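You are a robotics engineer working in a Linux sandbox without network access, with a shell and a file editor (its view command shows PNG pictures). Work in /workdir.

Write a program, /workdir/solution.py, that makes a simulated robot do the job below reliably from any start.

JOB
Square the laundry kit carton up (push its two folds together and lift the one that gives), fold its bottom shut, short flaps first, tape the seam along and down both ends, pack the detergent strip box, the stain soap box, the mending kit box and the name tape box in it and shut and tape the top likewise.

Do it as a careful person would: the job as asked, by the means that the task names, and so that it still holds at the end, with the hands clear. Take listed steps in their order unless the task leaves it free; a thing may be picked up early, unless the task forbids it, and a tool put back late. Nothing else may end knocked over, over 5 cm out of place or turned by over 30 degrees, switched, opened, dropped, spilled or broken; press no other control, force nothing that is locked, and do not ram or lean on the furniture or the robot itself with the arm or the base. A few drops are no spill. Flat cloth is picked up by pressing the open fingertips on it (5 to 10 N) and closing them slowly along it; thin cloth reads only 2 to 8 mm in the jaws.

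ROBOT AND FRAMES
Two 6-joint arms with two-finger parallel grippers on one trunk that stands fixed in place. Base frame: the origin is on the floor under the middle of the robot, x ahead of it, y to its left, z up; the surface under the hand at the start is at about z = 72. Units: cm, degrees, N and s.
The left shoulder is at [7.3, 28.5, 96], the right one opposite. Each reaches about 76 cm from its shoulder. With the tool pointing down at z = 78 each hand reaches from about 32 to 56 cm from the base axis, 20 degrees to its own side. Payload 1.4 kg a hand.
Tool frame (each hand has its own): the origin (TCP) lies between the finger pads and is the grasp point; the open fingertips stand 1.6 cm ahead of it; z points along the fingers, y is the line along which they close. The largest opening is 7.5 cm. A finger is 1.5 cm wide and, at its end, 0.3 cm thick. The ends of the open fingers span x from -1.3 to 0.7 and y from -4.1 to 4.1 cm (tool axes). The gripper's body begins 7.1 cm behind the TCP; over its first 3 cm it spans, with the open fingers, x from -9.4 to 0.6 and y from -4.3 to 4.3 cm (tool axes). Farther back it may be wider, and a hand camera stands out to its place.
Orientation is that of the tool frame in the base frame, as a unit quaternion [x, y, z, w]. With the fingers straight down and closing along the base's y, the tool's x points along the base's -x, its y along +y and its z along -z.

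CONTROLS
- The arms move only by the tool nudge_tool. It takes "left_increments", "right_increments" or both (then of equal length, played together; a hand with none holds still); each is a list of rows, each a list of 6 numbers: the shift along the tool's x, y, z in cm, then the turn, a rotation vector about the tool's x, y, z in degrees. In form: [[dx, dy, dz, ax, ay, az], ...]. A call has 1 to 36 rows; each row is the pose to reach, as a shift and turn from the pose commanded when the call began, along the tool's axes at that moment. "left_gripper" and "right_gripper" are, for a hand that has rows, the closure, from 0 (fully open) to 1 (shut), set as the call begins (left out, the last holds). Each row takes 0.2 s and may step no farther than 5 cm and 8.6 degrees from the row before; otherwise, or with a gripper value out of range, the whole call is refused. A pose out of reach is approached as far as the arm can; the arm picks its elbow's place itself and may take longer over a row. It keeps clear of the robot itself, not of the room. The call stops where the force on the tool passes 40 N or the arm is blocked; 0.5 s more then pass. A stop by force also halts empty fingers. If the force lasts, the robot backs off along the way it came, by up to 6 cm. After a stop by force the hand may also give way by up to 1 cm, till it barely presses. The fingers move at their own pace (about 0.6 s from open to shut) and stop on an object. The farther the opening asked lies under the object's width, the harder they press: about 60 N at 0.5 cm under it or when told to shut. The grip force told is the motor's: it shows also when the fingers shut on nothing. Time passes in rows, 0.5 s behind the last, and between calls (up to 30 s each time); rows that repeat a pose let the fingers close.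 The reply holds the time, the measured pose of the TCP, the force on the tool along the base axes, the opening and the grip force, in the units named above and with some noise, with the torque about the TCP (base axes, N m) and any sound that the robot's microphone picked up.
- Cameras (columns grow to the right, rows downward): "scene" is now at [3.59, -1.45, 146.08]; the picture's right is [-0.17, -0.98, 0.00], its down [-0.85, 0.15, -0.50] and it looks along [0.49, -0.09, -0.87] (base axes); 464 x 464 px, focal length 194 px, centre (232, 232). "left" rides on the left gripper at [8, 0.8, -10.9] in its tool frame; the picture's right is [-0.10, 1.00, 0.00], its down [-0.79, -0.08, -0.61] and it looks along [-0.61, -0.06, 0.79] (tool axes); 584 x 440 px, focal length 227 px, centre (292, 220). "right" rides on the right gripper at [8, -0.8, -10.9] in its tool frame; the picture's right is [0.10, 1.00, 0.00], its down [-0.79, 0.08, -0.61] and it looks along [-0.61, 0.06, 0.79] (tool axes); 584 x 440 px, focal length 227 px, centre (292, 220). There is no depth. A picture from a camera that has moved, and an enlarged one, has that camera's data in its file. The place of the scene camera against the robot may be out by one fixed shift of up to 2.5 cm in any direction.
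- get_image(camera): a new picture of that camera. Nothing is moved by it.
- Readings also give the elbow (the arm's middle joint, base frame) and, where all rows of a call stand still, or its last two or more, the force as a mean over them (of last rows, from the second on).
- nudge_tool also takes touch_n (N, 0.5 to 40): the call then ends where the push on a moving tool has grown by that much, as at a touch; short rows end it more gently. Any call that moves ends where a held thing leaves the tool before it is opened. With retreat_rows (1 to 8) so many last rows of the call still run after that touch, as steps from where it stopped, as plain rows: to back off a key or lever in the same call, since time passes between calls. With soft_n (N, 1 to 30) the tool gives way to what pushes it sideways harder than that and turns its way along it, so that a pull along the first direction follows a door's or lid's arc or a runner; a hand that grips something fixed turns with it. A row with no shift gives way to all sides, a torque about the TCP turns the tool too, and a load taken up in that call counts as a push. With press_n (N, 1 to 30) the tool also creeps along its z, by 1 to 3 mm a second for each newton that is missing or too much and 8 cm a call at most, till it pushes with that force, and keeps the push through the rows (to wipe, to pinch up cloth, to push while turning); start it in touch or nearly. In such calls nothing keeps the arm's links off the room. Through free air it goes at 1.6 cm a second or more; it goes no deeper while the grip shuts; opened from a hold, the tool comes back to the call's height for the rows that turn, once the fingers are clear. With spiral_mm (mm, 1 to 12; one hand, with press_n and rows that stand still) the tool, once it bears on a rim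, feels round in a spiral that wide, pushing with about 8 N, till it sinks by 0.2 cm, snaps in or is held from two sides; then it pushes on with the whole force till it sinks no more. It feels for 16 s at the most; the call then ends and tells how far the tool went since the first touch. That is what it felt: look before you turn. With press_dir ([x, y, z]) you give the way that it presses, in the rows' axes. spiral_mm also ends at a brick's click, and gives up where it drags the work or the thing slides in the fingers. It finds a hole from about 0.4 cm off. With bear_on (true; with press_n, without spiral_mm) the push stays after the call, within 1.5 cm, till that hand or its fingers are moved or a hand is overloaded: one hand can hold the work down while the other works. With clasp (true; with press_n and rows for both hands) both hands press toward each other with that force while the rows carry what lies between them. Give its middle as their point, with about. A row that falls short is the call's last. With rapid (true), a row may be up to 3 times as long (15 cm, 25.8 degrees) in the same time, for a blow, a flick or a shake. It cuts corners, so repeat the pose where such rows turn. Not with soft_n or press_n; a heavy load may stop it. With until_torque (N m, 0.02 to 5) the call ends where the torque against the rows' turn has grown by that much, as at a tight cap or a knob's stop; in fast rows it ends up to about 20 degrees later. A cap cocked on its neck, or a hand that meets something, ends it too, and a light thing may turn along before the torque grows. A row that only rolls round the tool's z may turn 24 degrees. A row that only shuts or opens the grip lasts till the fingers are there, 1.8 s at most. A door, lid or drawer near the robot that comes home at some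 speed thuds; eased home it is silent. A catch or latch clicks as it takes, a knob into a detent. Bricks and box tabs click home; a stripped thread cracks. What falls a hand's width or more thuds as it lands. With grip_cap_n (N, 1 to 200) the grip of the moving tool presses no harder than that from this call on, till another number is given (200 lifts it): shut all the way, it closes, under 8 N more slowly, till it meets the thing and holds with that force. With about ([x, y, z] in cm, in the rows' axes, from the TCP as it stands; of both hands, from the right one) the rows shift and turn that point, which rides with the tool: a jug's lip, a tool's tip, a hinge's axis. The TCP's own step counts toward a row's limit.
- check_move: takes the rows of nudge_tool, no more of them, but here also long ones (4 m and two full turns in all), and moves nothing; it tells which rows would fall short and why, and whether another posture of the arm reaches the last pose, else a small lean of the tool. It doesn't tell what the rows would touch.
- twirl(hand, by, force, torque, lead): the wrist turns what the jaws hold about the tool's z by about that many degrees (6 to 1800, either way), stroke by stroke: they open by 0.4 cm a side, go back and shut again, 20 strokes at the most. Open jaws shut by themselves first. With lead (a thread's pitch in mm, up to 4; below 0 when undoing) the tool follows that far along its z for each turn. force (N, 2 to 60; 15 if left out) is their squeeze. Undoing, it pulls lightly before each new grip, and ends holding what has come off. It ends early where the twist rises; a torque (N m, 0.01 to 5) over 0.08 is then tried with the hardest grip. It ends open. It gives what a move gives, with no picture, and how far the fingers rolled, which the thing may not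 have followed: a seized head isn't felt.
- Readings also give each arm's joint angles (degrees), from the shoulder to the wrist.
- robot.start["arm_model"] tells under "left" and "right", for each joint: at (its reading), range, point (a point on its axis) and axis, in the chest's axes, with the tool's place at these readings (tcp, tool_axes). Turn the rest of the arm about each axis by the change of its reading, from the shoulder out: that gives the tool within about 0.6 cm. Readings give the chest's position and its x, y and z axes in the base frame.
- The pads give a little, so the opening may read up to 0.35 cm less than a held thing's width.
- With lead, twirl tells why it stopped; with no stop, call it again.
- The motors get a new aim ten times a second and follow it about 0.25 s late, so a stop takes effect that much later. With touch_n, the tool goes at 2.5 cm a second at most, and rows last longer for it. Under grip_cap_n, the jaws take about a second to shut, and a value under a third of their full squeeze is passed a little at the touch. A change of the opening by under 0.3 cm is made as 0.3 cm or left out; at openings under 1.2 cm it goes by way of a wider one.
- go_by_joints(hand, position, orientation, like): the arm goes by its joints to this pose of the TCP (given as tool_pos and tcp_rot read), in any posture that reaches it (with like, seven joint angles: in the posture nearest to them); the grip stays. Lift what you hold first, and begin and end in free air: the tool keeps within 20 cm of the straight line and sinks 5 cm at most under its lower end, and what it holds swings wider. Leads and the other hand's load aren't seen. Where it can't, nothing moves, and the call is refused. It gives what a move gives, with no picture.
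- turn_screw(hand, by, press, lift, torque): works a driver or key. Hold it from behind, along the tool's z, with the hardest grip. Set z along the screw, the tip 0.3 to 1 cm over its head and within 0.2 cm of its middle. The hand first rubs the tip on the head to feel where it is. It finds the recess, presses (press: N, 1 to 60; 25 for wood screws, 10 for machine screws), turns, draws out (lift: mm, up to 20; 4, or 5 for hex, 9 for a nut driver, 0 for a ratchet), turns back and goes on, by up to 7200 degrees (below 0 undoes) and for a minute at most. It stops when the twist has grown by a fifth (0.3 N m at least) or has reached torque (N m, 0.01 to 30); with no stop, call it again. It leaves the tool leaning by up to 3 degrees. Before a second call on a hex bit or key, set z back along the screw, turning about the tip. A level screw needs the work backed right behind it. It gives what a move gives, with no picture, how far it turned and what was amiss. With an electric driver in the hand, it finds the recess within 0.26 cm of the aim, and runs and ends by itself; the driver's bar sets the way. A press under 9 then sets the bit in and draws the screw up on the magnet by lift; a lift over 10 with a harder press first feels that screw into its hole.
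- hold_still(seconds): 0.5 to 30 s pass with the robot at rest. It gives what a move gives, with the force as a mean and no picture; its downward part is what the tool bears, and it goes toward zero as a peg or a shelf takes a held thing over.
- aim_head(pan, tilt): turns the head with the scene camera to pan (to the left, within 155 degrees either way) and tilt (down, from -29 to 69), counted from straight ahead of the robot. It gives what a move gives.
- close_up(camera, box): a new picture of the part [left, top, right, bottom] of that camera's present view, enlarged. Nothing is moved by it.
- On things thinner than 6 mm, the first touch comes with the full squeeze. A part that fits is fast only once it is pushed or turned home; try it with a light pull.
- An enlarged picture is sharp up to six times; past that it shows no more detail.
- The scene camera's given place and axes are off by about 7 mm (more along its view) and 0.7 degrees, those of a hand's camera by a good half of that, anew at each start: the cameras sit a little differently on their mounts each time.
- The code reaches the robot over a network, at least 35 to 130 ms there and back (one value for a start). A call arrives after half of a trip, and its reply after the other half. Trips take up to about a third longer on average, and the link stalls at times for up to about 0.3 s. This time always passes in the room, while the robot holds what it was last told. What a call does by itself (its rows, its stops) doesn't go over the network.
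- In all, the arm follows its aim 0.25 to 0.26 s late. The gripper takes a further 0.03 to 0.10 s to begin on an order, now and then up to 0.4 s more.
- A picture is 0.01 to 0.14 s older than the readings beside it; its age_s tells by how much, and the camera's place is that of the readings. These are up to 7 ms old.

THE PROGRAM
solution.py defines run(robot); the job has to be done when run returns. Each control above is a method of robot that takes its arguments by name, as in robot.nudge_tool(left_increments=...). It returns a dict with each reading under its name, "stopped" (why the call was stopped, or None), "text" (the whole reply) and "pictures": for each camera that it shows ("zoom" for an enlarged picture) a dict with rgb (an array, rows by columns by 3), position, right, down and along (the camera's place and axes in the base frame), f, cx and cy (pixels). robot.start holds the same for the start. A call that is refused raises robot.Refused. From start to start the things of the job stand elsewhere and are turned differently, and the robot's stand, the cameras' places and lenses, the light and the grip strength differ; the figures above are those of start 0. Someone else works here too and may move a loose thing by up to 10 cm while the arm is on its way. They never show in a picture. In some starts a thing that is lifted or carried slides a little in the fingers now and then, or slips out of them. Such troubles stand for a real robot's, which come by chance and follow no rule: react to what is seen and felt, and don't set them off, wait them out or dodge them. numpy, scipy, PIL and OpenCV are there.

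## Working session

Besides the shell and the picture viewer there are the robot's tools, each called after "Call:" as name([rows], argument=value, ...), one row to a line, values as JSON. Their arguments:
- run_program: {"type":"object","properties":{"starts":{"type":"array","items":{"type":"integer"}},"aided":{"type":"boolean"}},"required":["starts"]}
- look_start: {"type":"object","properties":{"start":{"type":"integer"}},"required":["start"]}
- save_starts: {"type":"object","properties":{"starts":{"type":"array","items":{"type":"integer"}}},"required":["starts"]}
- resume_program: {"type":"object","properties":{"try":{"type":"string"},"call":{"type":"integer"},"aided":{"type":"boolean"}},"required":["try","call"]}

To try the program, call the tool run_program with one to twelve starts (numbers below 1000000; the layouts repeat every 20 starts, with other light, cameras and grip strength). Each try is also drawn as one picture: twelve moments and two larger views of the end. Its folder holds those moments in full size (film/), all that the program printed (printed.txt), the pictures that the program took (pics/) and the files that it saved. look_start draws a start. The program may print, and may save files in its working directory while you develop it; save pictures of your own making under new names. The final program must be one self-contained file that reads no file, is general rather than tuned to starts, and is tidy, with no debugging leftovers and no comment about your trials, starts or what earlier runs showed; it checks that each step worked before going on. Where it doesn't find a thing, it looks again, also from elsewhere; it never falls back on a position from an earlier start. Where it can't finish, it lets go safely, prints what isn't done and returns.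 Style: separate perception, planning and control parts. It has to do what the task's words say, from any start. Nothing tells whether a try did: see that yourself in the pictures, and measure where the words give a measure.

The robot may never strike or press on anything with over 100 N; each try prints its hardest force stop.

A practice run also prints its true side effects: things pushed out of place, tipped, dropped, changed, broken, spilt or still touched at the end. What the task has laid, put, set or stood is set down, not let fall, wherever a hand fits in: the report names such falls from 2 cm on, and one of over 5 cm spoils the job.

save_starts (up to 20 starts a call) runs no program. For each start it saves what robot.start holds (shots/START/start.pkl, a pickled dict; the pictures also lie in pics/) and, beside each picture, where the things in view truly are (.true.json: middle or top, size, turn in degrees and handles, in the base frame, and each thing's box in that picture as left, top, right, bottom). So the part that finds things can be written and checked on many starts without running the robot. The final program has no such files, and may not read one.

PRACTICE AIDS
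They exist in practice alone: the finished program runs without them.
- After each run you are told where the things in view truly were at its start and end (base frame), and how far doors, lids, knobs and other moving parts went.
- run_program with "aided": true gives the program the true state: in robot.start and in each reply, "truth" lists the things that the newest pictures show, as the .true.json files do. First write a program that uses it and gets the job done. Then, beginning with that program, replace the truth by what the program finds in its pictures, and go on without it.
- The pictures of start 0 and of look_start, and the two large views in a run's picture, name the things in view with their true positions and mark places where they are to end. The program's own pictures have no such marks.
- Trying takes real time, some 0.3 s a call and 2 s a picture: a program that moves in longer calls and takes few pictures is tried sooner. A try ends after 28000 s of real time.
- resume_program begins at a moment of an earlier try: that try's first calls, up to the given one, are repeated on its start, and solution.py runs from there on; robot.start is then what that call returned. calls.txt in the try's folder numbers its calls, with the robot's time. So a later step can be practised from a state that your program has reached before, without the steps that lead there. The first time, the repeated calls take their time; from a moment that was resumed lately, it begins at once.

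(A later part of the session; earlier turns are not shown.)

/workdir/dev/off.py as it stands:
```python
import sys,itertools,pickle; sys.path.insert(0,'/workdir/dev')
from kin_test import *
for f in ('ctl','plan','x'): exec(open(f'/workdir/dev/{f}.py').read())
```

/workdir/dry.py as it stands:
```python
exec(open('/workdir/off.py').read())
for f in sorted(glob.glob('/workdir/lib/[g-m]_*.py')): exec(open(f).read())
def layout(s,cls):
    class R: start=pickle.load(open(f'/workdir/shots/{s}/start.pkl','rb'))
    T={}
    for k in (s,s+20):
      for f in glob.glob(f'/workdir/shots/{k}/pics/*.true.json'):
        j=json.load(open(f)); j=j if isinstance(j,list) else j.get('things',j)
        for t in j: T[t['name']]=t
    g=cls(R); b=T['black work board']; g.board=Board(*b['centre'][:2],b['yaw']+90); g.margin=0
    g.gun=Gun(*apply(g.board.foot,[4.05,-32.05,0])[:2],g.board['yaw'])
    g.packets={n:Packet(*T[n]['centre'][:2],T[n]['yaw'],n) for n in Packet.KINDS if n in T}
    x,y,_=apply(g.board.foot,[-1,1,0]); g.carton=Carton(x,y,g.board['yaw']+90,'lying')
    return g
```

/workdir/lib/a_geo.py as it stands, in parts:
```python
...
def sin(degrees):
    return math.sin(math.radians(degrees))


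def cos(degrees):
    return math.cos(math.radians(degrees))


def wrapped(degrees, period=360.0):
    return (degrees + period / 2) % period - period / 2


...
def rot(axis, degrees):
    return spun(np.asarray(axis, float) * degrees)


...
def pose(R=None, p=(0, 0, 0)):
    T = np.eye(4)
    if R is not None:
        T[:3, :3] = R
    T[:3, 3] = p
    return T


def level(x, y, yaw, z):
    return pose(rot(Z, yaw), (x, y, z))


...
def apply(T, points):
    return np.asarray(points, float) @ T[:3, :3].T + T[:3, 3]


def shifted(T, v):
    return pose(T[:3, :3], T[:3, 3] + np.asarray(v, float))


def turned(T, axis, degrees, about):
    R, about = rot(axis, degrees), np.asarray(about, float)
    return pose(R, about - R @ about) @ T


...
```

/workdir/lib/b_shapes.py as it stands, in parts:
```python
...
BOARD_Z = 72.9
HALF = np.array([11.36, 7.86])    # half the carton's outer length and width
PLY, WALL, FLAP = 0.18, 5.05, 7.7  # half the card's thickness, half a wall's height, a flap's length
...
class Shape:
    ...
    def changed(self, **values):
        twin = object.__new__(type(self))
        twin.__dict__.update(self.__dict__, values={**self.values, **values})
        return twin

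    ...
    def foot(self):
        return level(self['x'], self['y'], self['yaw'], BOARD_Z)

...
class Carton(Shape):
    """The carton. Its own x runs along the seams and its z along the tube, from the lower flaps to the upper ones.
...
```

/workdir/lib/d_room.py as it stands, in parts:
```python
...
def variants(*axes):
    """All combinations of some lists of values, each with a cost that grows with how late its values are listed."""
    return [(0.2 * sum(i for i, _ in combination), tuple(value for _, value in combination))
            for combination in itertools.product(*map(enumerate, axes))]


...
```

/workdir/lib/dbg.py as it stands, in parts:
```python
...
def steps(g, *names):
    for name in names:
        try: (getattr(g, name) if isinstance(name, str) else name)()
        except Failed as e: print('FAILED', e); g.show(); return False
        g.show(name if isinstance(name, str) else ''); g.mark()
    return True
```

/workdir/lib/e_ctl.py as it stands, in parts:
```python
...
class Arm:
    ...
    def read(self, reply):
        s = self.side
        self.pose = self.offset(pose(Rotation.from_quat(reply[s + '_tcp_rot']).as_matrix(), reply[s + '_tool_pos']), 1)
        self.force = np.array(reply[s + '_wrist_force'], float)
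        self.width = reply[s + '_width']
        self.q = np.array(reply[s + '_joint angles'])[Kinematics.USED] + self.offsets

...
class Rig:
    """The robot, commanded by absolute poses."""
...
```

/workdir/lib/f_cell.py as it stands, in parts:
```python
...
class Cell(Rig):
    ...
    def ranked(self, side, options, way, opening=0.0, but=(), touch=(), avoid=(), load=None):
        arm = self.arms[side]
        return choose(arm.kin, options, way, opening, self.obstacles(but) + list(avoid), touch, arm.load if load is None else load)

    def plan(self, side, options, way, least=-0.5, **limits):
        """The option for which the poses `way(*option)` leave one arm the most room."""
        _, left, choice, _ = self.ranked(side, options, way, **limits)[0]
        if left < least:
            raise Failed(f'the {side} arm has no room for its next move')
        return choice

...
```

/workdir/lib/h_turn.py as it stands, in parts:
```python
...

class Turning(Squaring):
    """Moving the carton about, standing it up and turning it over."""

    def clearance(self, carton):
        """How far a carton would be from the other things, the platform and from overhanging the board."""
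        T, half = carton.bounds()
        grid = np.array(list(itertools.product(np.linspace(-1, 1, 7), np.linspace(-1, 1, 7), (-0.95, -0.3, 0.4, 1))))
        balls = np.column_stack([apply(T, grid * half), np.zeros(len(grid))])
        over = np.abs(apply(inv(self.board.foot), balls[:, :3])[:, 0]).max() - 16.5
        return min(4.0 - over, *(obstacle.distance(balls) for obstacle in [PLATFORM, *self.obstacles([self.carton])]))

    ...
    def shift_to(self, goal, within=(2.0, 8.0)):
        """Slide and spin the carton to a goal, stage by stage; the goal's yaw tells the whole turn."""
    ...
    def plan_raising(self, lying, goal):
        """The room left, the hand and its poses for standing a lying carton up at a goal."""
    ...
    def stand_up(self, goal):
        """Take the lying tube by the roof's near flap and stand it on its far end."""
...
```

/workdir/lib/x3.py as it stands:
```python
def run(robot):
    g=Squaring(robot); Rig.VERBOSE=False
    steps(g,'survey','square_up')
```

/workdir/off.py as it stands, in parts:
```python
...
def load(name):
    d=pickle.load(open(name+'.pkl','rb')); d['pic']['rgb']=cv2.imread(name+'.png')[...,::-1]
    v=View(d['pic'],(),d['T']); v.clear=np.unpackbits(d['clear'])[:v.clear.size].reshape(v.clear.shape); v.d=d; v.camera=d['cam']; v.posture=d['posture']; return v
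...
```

```bash
cd /workdir; for f in e22 e23 e24 e25 e26; do echo "## $f"; cat dev/$f.py; done; ls runs | tail -30; python3 -c "
import json,glob
j=json.load(open('shots/1/pics/000_scene.true.json'))
j=j if isinstance(j,list) else j.get('things',j)
for t in j: print({k:v for k,v in t.items() if k!='box'})
" | cut -c1-420
```

```text
## e22
def run(robot):
    g=Rig(robot); R=g.right; L=g.left; g.VERBOSE=False
    g.resume('051_start18',54)
    spin_standing(g,(41,-7),-35); spin_standing(g,(41,-13),-80)
    G=pose(rot(Z,-1),[39.8,-6.2,72.9])@pose(None,[3.55,-32.25,0])
    G1=shifted(turned(G,Z,42,apply(G,[-3,0,0])),[0,-3,0])
    stage_gun(g,G,G1)
    S,H=standing(g); S=S if S[1,0]<0 else S@pose(rot(Z,180))
    hp=lambda z,f=0: L.kin.straining(S@tip_at(tool_down(5,45),[-6.5,0,H+z]),-f*Z,TIP)
    g.move(left=hp(9),grip={'left':0})
    g.move(left=[hp(2),hp(.5,8)],speed=4,hold=1); show(g,'8')
    g.move(left=hp(.5,18),speed=4,hold=1); show(g,'18')
    g.mark('held')
    take_gun(g,G1); show(g,'gun')
## e23
def run(robot):
    g=Rig(robot); R=g.right; L=g.left; g.VERBOSE=False
    g.resume('057_start18',76)
    S,H,top,P,st=taper(g)
    sh=lambda n,a: g.shot(n,at=apply(S,[a,0,top-2]),size=26)
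    g.travel(right=P(19,5,80)); g.move(right=P(16,-5,84),hold=2); st('beside')
    g.mark('beside')
    g.move(right=P(12.6,-5,84,-2),speed=3,hold=2); st('touch'); sh('a0',12)
    g.move(right=P(12.6,-5,84,-5),speed=3,hold=2); st('press')
    g.move(right=P(12.6,-.5,80,-5,2),speed=3,hold=1); st('up')
    g.move(right=[P(12.2,.9,78,-4,-2),P(11,1.25,76,-3,-7),P(8,1.25,72,-2,-8)],speed=3,hold=1); st('top')
    g.move(right=P(2,1.25,64,-1.5,-8),speed=3,hold=1); st('mid'); sh('a1',8)
    g.mark('mid')
    g.move(left=[shifted(L.aim,4*Z),pose(tool_down(-30,35),[42,28,100])],speed=10); st('left off')
    g.move(right=[P(-3,1.25,57,-1.5,-8),P(-9,1.25,50,-1.5,-8)],speed=3,hold=1); st('-9'); sh('a2',-10)
    g.mark('-9')
    for i,p in enumerate(((-11.5,1.25,48,-1.5,-5),(-13,.8,46,-1,-2),(-13.8,-1,45,0,-2),(-13.5,-4,44,0,-2),(-13.3,-7.5,44,0,-2))):
        g.move(right=P(*p),speed=3,hold=1); st(str(p))
        if i>1: sh(f'a{1+i}',-11)
        g.mark()
## e24
def hand_look(g,name,side,eye,at,size=22):
    arm=g.arms[side]; T=look_pose(arm,np.array(eye,float),at)
    g.travel(**{side:T},hold=2)
    c=g.picture(side); u=c.project(np.array(at,float)); h=c.f*size/2/np.linalg.norm(np.array(at)-c.T[:3,3])
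    z=g.picture(side,[max(0,u[0]-h),max(0,u[1]-h),min(584,u[0]+h),min(440,u[1]+h)])
    cv2.imwrite(name+'.png',z.rgb[...,::-1])

def run(robot):
    g=Rig(robot); R=g.right; L=g.left; g.VERBOSE=False
    g.resume('058_start18',98)
    S,H,top,P,st=taper(g)
    sh=lambda n,a: g.shot(n,at=apply(S,[a,0,top-2]),size=26)
    sh('a0',6)
    for i,p in enumerate(((-13.3,-7.5,52,1,-2),(-13.3,-7.5,58,1,-2),(-13.6,-7.5,64,1,-2),(-14,-7.5,70,1,-2),(-14,-9,70,1,-2),(-19,-9,60))):
        g.move(right=P(*p),speed=3,spin=15,hold=1); st(str(p)); g.mark()
        if i in (1,3): sh(f'a{1+i//2}',-11)
    g.move(right=[P(-19,5,60),P(20,10,80)],speed=10); sh('a3',-8)
    hand_look(g,'a4','left',apply(S,[-30,8,24]),apply(S,[-11,0,15]))
    g.mark('cut')
## e25
def run(robot):
    g=Rig(robot); R=g.right; L=g.left; g.VERBOSE=False
    g.resume('059_start18',113)
    S,H,top,P,st=taper(g)
    sh=lambda n,a: g.shot(n,at=apply(S,[a,0,top-2]),size=34)
    g.travel(left=pose(tool_down(-30,35),[42,32,100]))
    mv=lambda *p,**k: g.move(right=P(*p,**k),speed=4,hold=1)
    print('ramp of force')
    g.move(right=P(8,4,60),hold=1)
    for i,a in enumerate(range(8,1,-1)):
        mv(a,.3,60,0,-1.5-i); st(f'{a} {1.5+i}')
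    mv(2,13,60); st('up')
    print('wall')
    g.move(right=[P(-16,8,45),P(-16,-.5,43)],hold=1)
    for p in ((-14,-.5,43),(-13,-.5,43),(-12,-.5,43),(-11,-.5,43),(-11,-2,43),(-11,-4,43),(-11,-6,43),(-16,-6,43)):
        mv(*p); st(str(p))
    g.move(right=[P(-19,8,60),P(24,10,80)]); st('away'); sh('a0',0)
    g.mark('done')
## e26
def keep(g,name,c):
    import pickle
    cv2.imwrite(name+'.png',c.rgb[...,::-1])
    pickle.dump(dict(T=c.T,f=c.f,centre=c.centre,truth=c.truth,left=g.left.pose,right=g.right.pose,ql=g.left.q,qr=g.right.q,al=g.left.aim,ar=g.right.aim),open(name+'.pkl','wb'))

def run(robot):
    g=Rig(robot); g.VERBOSE=False; rng=np.random.default_rng(1)
    park={'left':pose(tool_down(35,25),[28,48,102]),'right':pose(tool_down(-35,25),[28,-52,102])}
    g.move(left=shifted(g.left.aim,[0,0,102-g.left.aim[2,3]]),right=shifted(g.right.aim,[0,0,102-g.right.aim[2,3]]))
    g.travel(**park,hold=2)
    c=g.picture('scene'); keep(g,'s',c)
    at=np.array([t for t in c.truth if t['name'].endswith('left wall')][0]['centre'])+[0,-3,0]
    for side in ('left','right'):
        arm=g.arms[side]; n=0
        while n<7:
            R=tool_down(rng.uniform(-100,100),rng.uniform(-10,45))@rot(X,rng.uniform(-15,15))
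            C=(pose(R)@CAM[side]); d=C[:3,:3]@unit([0,-.45,1])
            if d[2]>-.5: continue
            T=pose(R,at+d*(rng.uniform(104,116)-at[2])/d[2]-C[:3,3])
            if room_left(arm.kin,T,7.5)<3.5 or T[2,3]<92 or T[0,3]>52 or abs(arm.kin.solve(T)[0]-(-35 if side=='left' else 15))>35: continue
            g.travel(**{side:T},hold=2); keep(g,f'{side[0]}{n}',g.picture(side)); n+=1
        g.travel(**{side:park[side]})
053_start18
054_start18
055_start18
056_start18
057_start18
058_start18
059_start18
060_start18
061_start18
062_start18
064_start22
064_start23
064_start39
065_start22
065_start29
065_start38
066_start25
066_start33
066_start38
067_start24
067_start29
067_start36
068_start21
068_start23
068_start38
069_start23
070_start21
071_start21
071_start26
071_start34
{'name': 'laundry kit carton', 'centre': [29.7, -7.3, 73.1], 'size': [22.0, 10.1, 0.4], 'yaw': -92.0, 'tilt': 0, 'foot_top_z': [72.9, 73.2]}
{'name': 'detergent strip box', 'centre': [41.5, 12.1, 74.3], 'size': [12.0, 5.5, 2.8], 'yaw': -155.0, 'tilt': 0, 'foot_top_z': [72.9, 75.7]}
{'name': 'laundry kit carton inside', 'top': [25.2, -7.2, 80.7], 'size': [20.8, 13.8], 'yaw': -92.0}
{'name': 'stain soap box', 'centre': [26.6, 25.6, 74.4], 'size': [8.5, 5.2, 3.0], 'yaw': -90.0, 'tilt': 0, 'foot_top_z': [72.9, 75.9]}
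{'name': 'mending kit box', 'centre': [29.8, 14.7, 74.0], 'size': [8.0, 5.0, 2.2], 'yaw': -103.0, 'tilt': 0, 'foot_top_z': [72.9, 75.1]}
{'name': 'name tape box', 'centre': [19.8, 24.6, 74.1], 'size': [9.0, 3.4, 2.4], 'yaw': 100.0, 'tilt': 0, 'foot_top_z': [72.9, 75.3]}
{'name': 'laundry kit carton back top flap', 'centre': [38.1, -22.6, 74.0], 'handles': [[41.1, -22.7, 74.0]], 'moves': 'turns', 'axis': [0.03, 1.0, 0.0], 'pivot': [34.3, -22.5, 74.0], 'now': 0.0, 'shut_open': [90.0, 0.0]}
{'name': 'laundry kit carton front top flap', 'centre': [38.6, -7.6, 73.1], 'handles': [[41.6, -7.7, 73.1]], 'moves': 'turns', 'axis': [-0.03, -1.0, 0.0], 'pivot': [34.8, -7.5, 73.1], 'now': 0.0, 'shut_open': [90.0, 0.0]}
{'name': 'black work board', 'centre': [30.4, -15.9, 72.4], 'size': [88.0, 34.0, 0.9], 'yaw': -92.0, 'tilt': 0, 'foot_top_z': [72.0, 72.9]}
{'name': 'laundry kit carton left top flap', 'centre': [38.3, -4.1, 73.7], 'handles': [[41.3, -4.2, 73.7]], 'moves': 'turns', 'axis': [0.03, 1.0, -0.03], 'pivot': [34.5, -4.0, 73.7], 'now': 0.0, 'shut_open': [90.0, 0.0]}
{'name': 'laundry kit carton back wall', 'centre': [29.2, -22.3, 74.0], 'moves': 'turns', 'axis': [-1.0, 0.03, 0.0], 'pivot': [28.9, -33.3, 73.8], 'now': 178.0, 'shut_open': [90.0, 0.0]}
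{'name': 'laundry kit carton left wall', 'centre': [29.8, -3.8, 73.7], 'moves': 'turns', 'axis': [-1.0, 0.03, 0.0], 'pivot': [29.6, -11.3, 73.8], 'now': 2.0, 'shut_open': [90.0, 0.0]}
{'name': 'laundry kit carton back bottom flap', 'centre': [20.3, -22.0, 74.0], 'handles': [[17.3, -25.5, 74.0]], 'moves': 'turns', 'axis': [-0.03, -1.0, 0.0], 'pivot': [24.2, -22.2, 74.0], 'now': 0.0, 'shut_open': [90.0, 0.0]}
{'name': 'laundry kit carton front bottom flap', 'centre': [20.8, -7.1, 73.1], 'handles': [[18.0, -3.4, 73.1]], 'moves': 'turns', 'axis': [0.03, 1.0, 0.0], 'pivot': [24.6, -7.2, 73.1], 'now': 0.0, 'shut_open': [90.0, 0.0]}
{'name': 'laundry kit carton left bottom flap', 'centre': [21.3, -3.6, 73.7], 'handles': [[18.3, -5.9, 73.8]], 'moves': 'turns', 'axis': [-0.03, -1.0, 0.03], 'pivot': [25.1, -3.7, 73.7], 'now': 0.0, 'shut_open': [90.0, 0.0]}
{'name': 'carton leaflet', 'centre': [65.2, -17.9, 85.3], 'size': [42.0, 19.3, 26.5], 'yaw': -86.0, 'tilt': 0, 'foot_top_z': [72.0, 98.5]}
```

```bash
cd /workdir; python3 - <<'E'
s=open('lib/h_turn.py').read()
s+='''
    def work_place(self, stance, seam=-35.0):
        """Where the carton is worked on: within reach of both arms, with room to spin it."""
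        def merit(place):
            spinning = min(self.clearance(Carton(*place, yaw, 'stilts')) for yaw in range(0, 180, 30))
            return min(spinning, 3.0) - 0.12 * np.linalg.norm(np.subtract(place, WORK_PLACE) * (2, 1))

        places = [apply(self.board.foot, [x, y, 0])[:2] for x in np.linspace(-3, 3, 5) for y in np.linspace(-10, 10, 9)]
        return Carton(*max(places, key=merit), seam, stance)

    def erect(self, goal):
        """Spin the lying tube till a hand gets at its near end, and stand it up."""
        start, plans = self.carton, []
        for turn in (0, *(wrapped(tube + 90 - start['yaw']) for tube in (75, 90, 105, -105, -120, -135))):
            for out in (0, 2.5) if turn else (0,):
                x, y = goal.foot[:2, 3] + [out, 0] if turn else start.foot[:2, 3]
                lying = start.changed(x=x, y=y, yaw=start['yaw'] + turn)
                sweep = min(self.clearance(lying.changed(yaw=start['yaw'] + turn * s)) for s in (0.25, 0.5, 0.75, 1))
                left = self.plan_raising(lying, goal)[1]
                plans.append((min(left, sweep + 1, 2.0) - 0.012 * abs(turn) - 0.1 * out, lying))
        self.shift_to(max(plans, key=lambda plan: plan[0])[1], (3.0, 10.0))
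        self.stand_up(goal)
'''
s=s.replace('''class Turning(Squaring):''','''WORK_PLACE = np.array([36.5, -9.0])


class Turning(Squaring):''')
open('lib/h_turn.py','w').write(s)
open('lib/x3.py','w').write('''def run(robot):
    g=Turning(robot); Rig.VERBOSE=False
    steps(g,'survey','square_up',lambda: g.erect(g.work_place('stilts')))
''')
E
cat > /tmp/t.py <<'E'
exec(open('/workdir/dry.py').read())
for s in range(20):
    g=layout(s,Turning); t=time.time(); w=g.work_place('stilts'); print(s,np.array([g.board[k] for k in ('x','y','yaw')]),w.foot[:2,3],round(min(g.clearance(w.changed(yaw=a)) for a in range(0,180,30)),1),round(time.time()-t,1))
E
python3 /tmp/t.py; ./mk a_ b_ c_ d_ e_ f_ g_ h_ dbg x3
```

```text
0 [ 29.  -27.9 -47. ] [ 32.87 -28.39] 2.9 0.2
1 [ 30.4 -15.9  -2. ] [33.66 -8.51] 2.8 0.2
2 [ 35.7 -10.6   0. ] [37.2 -8.1] 4.2 0.2
3 [ 39.2 -15.5   0. ] [36.2 -8. ] 3.7 0.2
4 [ 40.8 -19.5   3. ] [37.28 -9.67] 3.7 0.2
5 [ 40.6 -18.8   2. ] [37.25 -8.91] 3.4 0.2
6 [ 36.5 -17.6  -1. ] [ 36.54 -15.1 ] 4.9 0.2
7 [ 35.5 -11.5  -2. ] [37.09 -9.05] 4.2 0.2
8 [ 42.  -16.1  -2. ] [ 39.09 -13.5 ] 3.7 0.2
9 [ 30.5 -28.2 -45. ] [ 36.86 -23.96] 3.3 0.2
10 [ 30.9 -27.  -44. ] [ 35.69 -17.72] 3.0 0.2
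11 [ 36.3 -17.4   1. ] [36.17 -9.9 ] 3.7 0.2
12 [ 36.5 -17.6   0. ] [ 36.5 -10.1] 3.3 0.2
13 [ 34.9 -16.6  -1. ] [36.53 -9.13] 4.2 0.2
14 [41. -5.  0.] [ 38. -10.] 3.7 0.2
15 [ 36. -15.   0.] [ 36. -10.] 4.5 0.2
16 [ 36.7 -17.    2. ] [36.44 -9.5 ] 5.4 0.2
17 [34.8 -3.   1. ] [36.39 -7.97] 4.2 0.2
18 [39.8 -6.2 -1. ] [36.76 -8.65] 3.7 0.2
19 [35.4 -2.3 -2. ] [36.64 -9.85] 4.2 0.2
```

Call:
run_program(starts=[21,26,34], aided=true)

```text
start 21: the program ran to its end; ended at 152 s after 65 calls; force stops 1, the hardest at 41 N; side effects: none; picture: runs/072_start21/film.png
truly, at the start (base frame, cm): laundry kit carton middle [29.7, -7.3, 73.1], turned -92.0 degrees; detergent strip box middle [41.5, 12.1, 74.3], turned -155.0 degrees; laundry kit carton inside top [25.2, -7.2, 80.7], turned -92.0 degrees; stain soap box middle [26.6, 25.6, 74.4], turned -90.0 degrees; mending kit box middle [29.8, 14.7, 74.0], turned -103.0 degrees; name tape box middle [19.8, 24.6, 74.1], turned 100.0 degrees; laundry kit carton left wall middle [29.8, -3.8, 73.7], turned to 2.0 degrees (shut 90.0, open 0.0); laundry kit carton left top flap middle [38.3, -4.1, 73.7], turned to 0.0 degrees (shut 90.0, open 0.0); laundry kit carton front top flap middle [38.6, -7.6, 73.1], turned to 0.0 degrees (shut 90.0, open 0.0); black work board middle [30.4, -15.9, 72.4], turned -92.0 degrees; laundry kit carton back wall middle [29.2, -22.3, 74.0], turned to 178.0 degrees (shut 90.0, open 0.0); laundry kit carton left bottom flap middle [21.3, -3.6, 73.7], turned to 0.0 degrees (shut 90.0, open 0.0); laundry kit carton front bottom flap middle [20.8, -7.1, 73.1], turned to 0.0 degrees (shut 90.0, open 0.0); laundry kit carton back top flap middle [38.1, -22.6,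 74.0], turned to 0.0 degrees (shut 90.0, open 0.0); laundry kit carton back bottom flap middle [20.3, -22.0, 74.0], turned to 0.0 degrees (shut 90.0, open 0.0); carton leaflet middle [65.2, -17.9, 85.3], turned -86.0 degrees
truly, at the end (base frame, cm): laundry kit carton middle [33.9, -9.6, 73.1], turned -51.0 degrees; detergent strip box middle [41.5, 12.1, 74.3], turned -155.0 degrees; stain soap box middle [26.6, 25.6, 74.4], turned -90.0 degrees; mending kit box middle [29.8, 14.7, 74.0], turned -103.0 degrees; name tape box middle [19.8, 24.6, 74.1], turned 100.0 degrees; laundry kit carton back top flap middle [40.8, -4.1, 88.4], turned to 0.0 degrees (shut 90.0, open 0.0); laundry kit carton back bottom flap middle [26.9, -15.2, 88.4], turned to 0.0 degrees (shut 90.0, open 0.0); laundry kit carton left top flap middle [33.5, 4.4, 80.8], turned to 0.0 degrees (shut 90.0, open 0.0); laundry kit carton back wall middle [33.9, -9.6, 88.4], turned to 90.0 degrees (shut 90.0, open 0.0); laundry kit carton left wall middle [26.9, -0.9, 80.8], turned to 90.0 degrees (shut 90.0, open 0.0); laundry kit carton left bottom flap middle [20.2, -6.1, 80.8], turned to -1.3 degrees (shut 90.0, open 0.0); laundry kit carton right bottom flap middle [34.2, -23.7, 80.7], turned to -0.0 degrees (shut 90.0, open 0.0); laundry kit carton front top flap middle [40.8, -4.1, 73.1], turned to 0.4 degrees (shut 90.0, open 0.0); laundry kit carton right wall middle [40.9, -18.4, 80.8], turned to 90.0 degrees (shut 90.0, open 0.0); laundry kit carton right top flap middle [47.5, -13.1, 80.7], turned to -0.0 degrees (shut 90.0, open 0.0); laundry kit carton front bottom flap middle [26.9, -15.2, 73.1], turned to 0.0 degrees (shut 90.0, open 0.0)
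truly, parts that move: laundry kit carton left wall turns from 90 (shut) to 0 (open) degrees: 2 at the start, 2 to 135 on the way, 90 at the end; laundry kit carton left top flap turns from 90 (shut) to 0 (open) degrees: 0 at the start, 0 to 0 on the way, 0 at the end; laundry kit carton front top flap turns from 90 (shut) to 0 (open) degrees: 0 at the start, 0 to 0.4 on the way, 0.4 at the end; laundry kit carton back wall turns from 90 (shut) to 0 (open) degrees: 178 at the start, 45 to 178 on the way, 90 at the end; laundry kit carton left bottom flap turns from 90 (shut) to 0 (open) degrees: 0 at the start, -1.3 to 0 on the way, -1.3 at the end; laundry kit carton front bottom flap turns from 90 (shut) to 0 (open) degrees: 0 at the start, 0 to 0 on the way, 0 at the end; laundry kit carton back top flap turns from 90 (shut) to 0 (open) degrees: 0 at the start, 0 to 0 on the way, 0 at the end; laundry kit carton back bottom flap turns from 90 (shut) to 0 (open) degrees: 0 at the start, 0 to 0 on the way, 0 at the end
#24 t=60 survey Lw=2 | [ 29.8 -14.4  73.5] 89 spread=2
#42 t=104.4 R p=29.9,-17.9,81.3 c=29.9,-17.9,81.3 F=-1,-3,3 Lw=135  STOP stopped in row 5 (right hand): the force on the tool passed its limit at 41 N (the reading
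#50 t=122 square_up true[ 29.6 -13.4  80.8] seam88 top[ 1.   -0.03  0.  ] Lw=90 Rw=90 | [ 29.6 -12.9  80.8] 89 spread=90
#58 t=144.9 L p=32.6,7.4,97.3 c=33.6,7.7,98.5 F=-2,0,-0 w=7.51 R p=24.3,-22.4,98.2 c=24.3,-22.4,98.2 F=1,-3,4 w=7.51  STOP row 13 (row 13: the arm would meet the robot's body; short by 1.0 cm and 3.0 degrees)
#60 t=146.8 R p=24.3,-22.4,98.3 c=24.3,-22.4,98.3 F=2,-4,6 w=7.51  STOP row 1 (row 1: the arm would meet the robot's body; short by 1.2 cm and 4.0 degrees)
#62 t=148.7 R p=22.8,-22.1,99.0 c=22.8,-22.1,99.0 F=2,-3,8 w=7.51  STOP row 2 (row 2: the arm would meet the robot's body; short by 1.5 cm and 3.0 degrees)
#64 t=150.8 R p=22.3,-22.4,98.9 c=22.3,-22.4,98.9 F=4,-7,14 w=7.51  STOP row 3 (row 3: the arm would meet the robot's body; short by 1.0 cm and 1.0 degrees)
FAILED the right arm is blocked
#65 t=152  true[33.9 -9.6 80.8] seam-51 top[0.78 0.62 0.  ] Lw=90 Rw=90 | [33.9 -8.  80.8] -38 spread=90

start 26: the program ran to its end; ended at 132 s after 61 calls; force stops 1, the hardest at 46 N; side effects: none; picture: runs/072_start26/film.png
truly, at the start (base frame, cm): laundry kit carton middle [35.7, -9.1, 73.1], turned -91.0 degrees; detergent strip box middle [46.7, 16.0, 74.3], turned 88.0 degrees; laundry kit carton inside top [31.2, -9.0, 80.7], turned -91.0 degrees; stain soap box middle [36.3, 22.6, 74.4], turned -13.0 degrees; mending kit box middle [32.1, 13.4, 74.0], turned -88.0 degrees; name tape box middle [35.2, 5.3, 74.1], turned 179.0 degrees; laundry kit carton back wall middle [35.4, -24.1, 74.0], turned to 178.0 degrees (shut 90.0, open 0.0); black work board middle [36.5, -17.6, 72.4], turned -91.0 degrees; laundry kit carton back bottom flap middle [26.5, -23.9, 74.0], turned to 0.0 degrees (shut 90.0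, open 0.0); laundry kit carton back top flap middle [44.3, -24.3, 74.0], turned to 0.0 degrees (shut 90.0, open 0.0); laundry kit carton left wall middle [35.8, -5.6, 73.7], turned to 2.0 degrees (shut 90.0, open 0.0); laundry kit carton front bottom flap middle [26.8, -9.0, 73.1], turned to 0.0 degrees (shut 90.0, open 0.0); laundry kit carton front top flap middle [44.6, -9.3, 73.1], turned to 0.0 degrees (shut 90.0, open 0.0); laundry kit carton left bottom flap middle [27.3, -5.5, 73.7], turned to 0.0 degrees (shut 90.0, open 0.0); laundry kit carton left top flap middle [44.3, -5.8, 73.7], turned to 0.0 degrees (shut 90.0, open 0.0); carton leaflet middle [69.0, -8.7, 85.3], turned -87.0 degrees
truly, at the end (base frame, cm): laundry kit carton middle [34.4, -14.4, 73.1], turned -43.0 degrees; detergent strip box middle [46.7, 16.0, 74.3], turned 88.0 degrees; stain soap box middle [36.3, 22.6, 74.4], turned -13.0 degrees; mending kit box middle [32.0, 14.4, 74.0], turned -88.0 degrees; name tape box middle [35.3, 8.8, 74.1], turned -178.0 degrees; laundry kit carton back bottom flap middle [29.6, -22.1, 88.3], turned to 0.0 degrees (shut 90.0, open 0.0); laundry kit carton back wall middle [35.7, -15.6, 88.3], turned to 96.9 degrees (shut 90.0, open 0.0); laundry kit carton right bottom flap middle [37.4, -28.8, 80.7], turned to 0.2 degrees (shut 90.0, open 0.0); laundry kit carton right wall middle [43.2, -22.6, 80.7], turned to 83.1 degrees (shut 90.0, open 0.0); laundry kit carton back top flap middle [41.8, -9.1, 88.3], turned to 0.0 degrees (shut 90.0, open 0.0); laundry kit carton front bottom flap middle [28.3, -20.9, 73.1], turned to 0.4 degrees (shut 90.0, open 0.0); laundry kit carton left bottom flap middle [21.1, -13.5, 80.7], turned to 0.0 degrees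 (shut 90.0, open 0.0); laundry kit carton left top flap middle [32.7, -1.2, 80.7], turned to 0.4 degrees (shut 90.0, open 0.0); laundry kit carton right top flap middle [49.0, -16.4, 80.7], turned to -0.0 degrees (shut 90.0, open 0.0); black work board middle [36.5, -17.6, 72.4], turned -91.0 degrees; laundry kit carton left wall middle [26.9, -7.3, 80.7], turned to 83.1 degrees (shut 90.0, open 0.0)
truly, parts that move: laundry kit carton back wall turns from 90 (shut) to 0 (open) degrees: 178 at the start, 45 to 178 on the way, 96.9 at the end; laundry kit carton back bottom flap turns from 90 (shut) to 0 (open) degrees: 0 at the start, 0 to 0 on the way, 0 at the end; laundry kit carton back top flap turns from 90 (shut) to 0 (open) degrees: 0 at the start, 0 to 0 on the way, 0 at the end; laundry kit carton left wall turns from 90 (shut) to 0 (open) degrees: 2 at the start, 2 to 135 on the way, 83.1 at the end; laundry kit carton front bottom flap turns from 90 (shut) to 0 (open) degrees: 0 at the start, 0 to 0.4 on the way, 0.4 at the end; laundry kit carton front top flap turns from 90 (shut) to 0 (open) degrees: 0 at the start, 0 to 0 on the way, 0 at the end; laundry kit carton left bottom flap turns from 90 (shut) to 0 (open) degrees: 0 at the start, 0 to 0 on the way, 0 at the end; laundry kit carton left top flap turns from 90 (shut) to 0 (open) degrees: 0 at the start, 0 to 0.4 on the way, 0.4 at the end
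  fit stain  0.57 3
#24 t=54 survey Lw=2 | [ 35.9 -15.9  73.5] -90 spread=2
#43 t=100.3 R p=36.8,-19.4,81.8 c=36.8,-19.4,81.8 F=-0,-1,1 Lw=135  STOP stopped in row 6 (right hand): the force on the tool passed its limit at 46 N (the reading
#50 t=112 square_up true[ 36.3 -15.2  80.8] seam-90 top[ 1.    0.01 -0.  ] Lw=90 Rw=90 | [ 36.9 -14.4  80.8] -88 spread=90
  pair -0.8 ((-60, 38, -30, 0.3), (-90, 18, -30, 0.3))
FAILED the hands cannot shift the carton
#61 t=132  true[ 35.1 -15.   80.7] seam-43 top[ 0.69  0.73 -0.  ] Rw=83 | [ 36.  -14.7  80.8] -42 spread=90

start 34: the program ran to its end; ended at 127 s after 56 calls; force stops 0; side effects: none; picture: runs/072_start34/film.png
truly, at the start (base frame, cm): laundry kit carton middle [40.0, 3.5, 73.1], turned -90.0 degrees; detergent strip box middle [60.0, 23.8, 74.1], turned 161.0 degrees; laundry kit carton inside top [35.5, 3.5, 80.7], turned -90.0 degrees; stain soap box middle [31.5, 37.8, 74.4], turned -4.0 degrees; mending kit box middle [46.0, 35.6, 74.0], turned 179.0 degrees; name tape box middle [28.5, 28.0, 74.1], turned -93.0 degrees; laundry kit carton front bottom flap middle [31.1, 3.5, 73.1], turned to 0.0 degrees (shut 90.0, open 0.0); laundry kit carton left bottom flap middle [31.5, 7.0, 73.7], turned to 0.0 degrees (shut 90.0, open 0.0); laundry kit carton back bottom flap middle [31.1, -11.5, 74.0], turned to 0.0 degrees (shut 90.0, open 0.0); laundry kit carton left wall middle [40.0, 7.0, 73.7], turned to 2.0 degrees (shut 90.0, open 0.0); black work board middle [41.0, -5.0, 72.4], turned -90.0 degrees; laundry kit carton back wall middle [40.0, -11.5, 74.0], turned to 178.0 degrees (shut 90.0, open 0.0); laundry kit carton left top flap middle [48.5, 7.0, 73.7], turned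 to 0.0 degrees (shut 90.0, open 0.0); laundry kit carton front top flap middle [48.9, 3.5, 73.1], turned to 0.0 degrees (shut 90.0, open 0.0); laundry kit carton back top flap middle [48.9, -11.5, 74.0], turned to 0.0 degrees (shut 90.0, open 0.0); red tape gun middle [41.4, -38.0, 75.8], turned 0.0 degrees
truly, at the end (base frame, cm): laundry kit carton middle [39.0, -8.2, 73.1], turned -51.0 degrees; detergent strip box middle [60.0, 23.8, 74.1], turned 161.0 degrees; stain soap box middle [31.5, 37.8, 74.4], turned -4.0 degrees; mending kit box middle [46.0, 35.6, 74.0], turned 179.0 degrees; name tape box middle [28.5, 28.0, 74.1], turned -93.0 degrees; laundry kit carton back bottom flap middle [33.1, -14.9, 88.4], turned to 0.0 degrees (shut 90.0, open 0.0); laundry kit carton right bottom flap middle [39.9, -22.8, 80.7], turned to -0.0 degrees (shut 90.0, open 0.0); laundry kit carton back wall middle [40.0, -9.3, 88.4], turned to 95.8 degrees (shut 90.0, open 0.0); laundry kit carton left top flap middle [39.1, 5.3, 80.8], turned to 0.0 degrees (shut 90.0, open 0.0); laundry kit carton right wall middle [46.5, -17.5, 80.7], turned to 84.2 degrees (shut 90.0, open 0.0); laundry kit carton left wall middle [32.5, 0.0, 80.8], turned to 84.2 degrees (shut 90.0, open 0.0); laundry kit carton back top flap middle [46.9, -3.8, 88.4], turned to 0.0 degrees (shut 90.0, open 0.0); red tape gun middle [41.4, -37.9, 75.8], turned 0.0 degrees; laundry kit carton right top flap middle [53.2, -12.1, 80.7], turned to -0.0 degrees (shut 90.0, open 0.0); laundry kit carton left bottom flap middle [25.9, -5.4, 80.8], turned to 0.0 degrees (shut 90.0, open 0.0); laundry kit carton front bottom flap middle [32.1, -13.8, 73.1], turned to 0.1 degrees (shut 90.0, open 0.0)
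truly, parts that move: laundry kit carton front bottom flap turns from 90 (shut) to 0 (open) degrees: 0 at the start, 0 to 0.1 on the way, 0.1 at the end; laundry kit carton left bottom flap turns from 90 (shut) to 0 (open) degrees: 0 at the start, 0 to 0 on the way, 0 at the end; laundry kit carton back bottom flap turns from 90 (shut) to 0 (open) degrees: 0 at the start, 0 to 0 on the way, 0 at the end; laundry kit carton left wall turns from 90 (shut) to 0 (open) degrees: 2 at the start, 2 to 135 on the way, 84.2 at the end; laundry kit carton back wall turns from 90 (shut) to 0 (open) degrees: 178 at the start, 45 to 178 on the way, 95.8 at the end; laundry kit carton left top flap turns from 90 (shut) to 0 (open) degrees: 0 at the start, 0 to 0 on the way, 0 at the end; laundry kit carton front top flap turns from 90 (shut) to 0 (open) degrees: 0 at the start, 0 to 0.3 on the way, 0.3 at the end; laundry kit carton back top flap turns from 90 (shut) to 0 (open) degrees: 0 at the start, 0 to 0 on the way, 0 at the end
#23 t=52 survey Lw=2 | [38.8 -4.5 73.5] 89 spread=2
#45 t=104 square_up true[40.1 -2.3 80.8] seam-89 top[1.   0.01 0.  ] Lw=91 Rw=91 | [39.  -2.9 80.8] 89 spread=90
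  pair -99.0 ((-60, 38, -30, 0.3), (0, 28, 0, 0.6))
  pair -0.3 ((60, 38, 0, 0.3), (60, 38, -30, 0.3))
  pair -99.0 ((-60, 28, 0, 0.6), (0, 28, 0, 0.6))
FAILED the hands cannot shift the carton
#56 t=127  true[39.6 -8.8 80.7] seam-51 top[ 0.78  0.63 -0.  ] Lw=84 Rw=84 | [38.5 -9.9 80.8] -52 spread=90
```

```bash
cd /workdir; cat > /tmp/t.py <<'E'
exec(open('/workdir/dry.py').read())
def raising(lying, goal, turn, along, veer, roll, bend):
    start = level(lying['x'], lying['y'], lying['yaw'] - 90, BOARD_Z + HALF[1])
    z, y = rot(Z, veer) @ X, Z * roll
    grip = pose(np.column_stack([np.cross(y, z), y, z]), [-WALL - FLAP + 2.2, along, HALF[1] - PLY])
    bent = start @ turned(grip, Y, bend, grip[:3, 3])
    poses = [shifted(bent, -5 * start[:3, 0] + 2.5 * Z), shifted(bent, 1.3 * Z)]
    for s in np.linspace(0, 1, 6):
        angle = bend + (90-bend) * s
        height = (WALL + FLAP) * sin(angle) + HALF[1] * cos(angle) + 1.2
        x, y = start[:2, 3] * (1 - s) + goal.foot[:2, 3] * s
        poses.append(level(x, y, lying['yaw'] - 90 + turn * s, BOARD_Z + height) @ pose(rot(Y, angle)) @ grip)
    return poses+[shifted(poses[-1],4*Z)]
for s in (1,2,4,6,8,14,17,9):
  g=layout(s,Turning); w=g.work_place('stilts')
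  for dx in (0,3,6):
    ly=g.carton.changed(x=g.carton['x']+dx); out=[]
    for side,arm in g.arms.items():
      for turn in (0,55,-55):
        r=g.ranked(side,variants(np.array([3,0,5.5,-3,-6])*arm.way,np.array([35,20,50,60,70,80,0])*-arm.way,(1,-1),(20,30)),lambda *c: raising(ly,w,turn,*c),5.0,but=[g.carton])
        b=max(r,key=lambda x:x[1]); out.append(f"{side[0]}{turn}:{b[1]:.1f}({','.join(f'{v:.0f}' for v in b[2])})" if b[1]>-1 else '')
    print(s,ly.foot[:2,3].round(),*out)
E
python3 /tmp/t.py
```

```text
1 [ 29. -15.]      
1 [ 32. -15.]      
1 [ 35. -15.]    r0:0.3(-3,80,1,20)  
2 [ 35. -10.]    r0:0.2(-6,80,1,20)  
2 [ 38. -10.] l0:-0.2(6,-60,1,30) l55:-0.2(6,-60,1,30)  r0:0.6(-6,80,1,30)  r-55:-0.3(3,20,-1,30)
2 [ 41. -10.] l0:1.2(-3,-80,1,30) l55:1.2(-3,-80,1,30)  r0:1.6(-3,80,1,30)  r-55:0.9(6,35,-1,30)
4 [ 40. -19.] l0:0.7(-6,-80,1,30) l55:0.7(-6,-80,1,30)  r0:2.5(-0,60,1,30)  r-55:0.0(3,20,-1,30)
4 [ 43. -19.] l0:1.9(-3,-50,1,30) l55:1.9(-6,-50,1,30)  r0:3.0(-3,50,1,30)  r-55:1.1(6,20,-1,30)
4 [ 46. -19.] l0:3.3(-6,-70,1,30) l55:3.3(0,-35,1,30)  r0:3.6(-3,50,1,30)  r-55:1.4(6,20,-1,30)
6 [ 36. -17.]    r0:0.3(-0,80,1,30)  
6 [ 39. -17.] l0:0.1(6,-60,1,30) l55:0.1(6,-60,1,30)  r0:1.6(-3,70,1,30) r55:-0.3(6,0,-1,30) r-55:-0.3(-0,20,-1,30)
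6 [ 42. -17.] l0:1.7(6,-60,1,30) l55:1.7(6,-60,1,30)  r0:1.7(-3,60,1,30) r55:-0.2(6,0,-1,20) r-55:1.1(6,20,-1,30)
8 [ 41. -15.] l0:1.6(3,-70,1,30) l55:1.6(3,-70,1,30)  r0:1.9(-6,60,1,30)  r-55:1.0(6,20,-1,30)
8 [ 44. -15.] l0:2.3(0,-80,1,30) l55:2.3(0,-80,1,30)  r0:2.3(-6,60,1,30)  r-55:2.6(6,20,-1,30)
8 [ 47. -15.] l0:4.0(3,-60,1,30) l55:4.0(3,-35,1,30)  r0:3.2(-0,70,1,30)  r-55:2.9(6,20,-1,30)
14 [40. -4.] l0:0.7(-6,-80,1,30) l55:0.7(-6,-80,1,30)  r0:0.6(6,50,1,30)  r-55:0.5(6,70,-1,30)
14 [43. -4.] l0:1.9(3,-50,1,30) l55:1.9(3,-50,1,30)  r0:1.9(3,50,-1,30)  r-55:1.9(3,50,-1,30)
14 [46. -4.] l0:3.3(-6,-70,1,30) l55:3.3(-6,-70,1,30)  r0:3.2(6,50,-1,30)  r-55:3.8(-3,20,-1,30)
17 [34. -2.]      
17 [37. -2.] l0:-0.6(-6,-80,1,30) l55:-0.6(-6,-80,1,30)  r0:-0.6(6,60,1,30)  r-55:-0.7(-6,35,-1,30)
17 [40. -2.] l0:0.4(-6,-70,1,30) l55:0.4(-6,-70,1,30)  r0:0.8(3,50,1,30)  r-55:0.4(3,70,-1,30)
9 [ 30. -27.]  l55:2.3(6,-70,1,30)  r0:0.4(6,20,-1,30) r55:-0.3(6,20,-1,20) r-55:0.4(6,20,-1,30)
9 [ 34. -27.]  l55:3.8(6,-70,1,30)  r0:2.0(6,20,-1,30) r55:-0.1(6,35,-1,30) r-55:2.0(6,20,-1,30)
9 [ 36. -27.]  l55:4.0(3,-60,1,30)  r0:2.9(6,20,-1,30) r55:-0.1(6,35,-1,20) r-55:3.2(6,20,-1,30)
```

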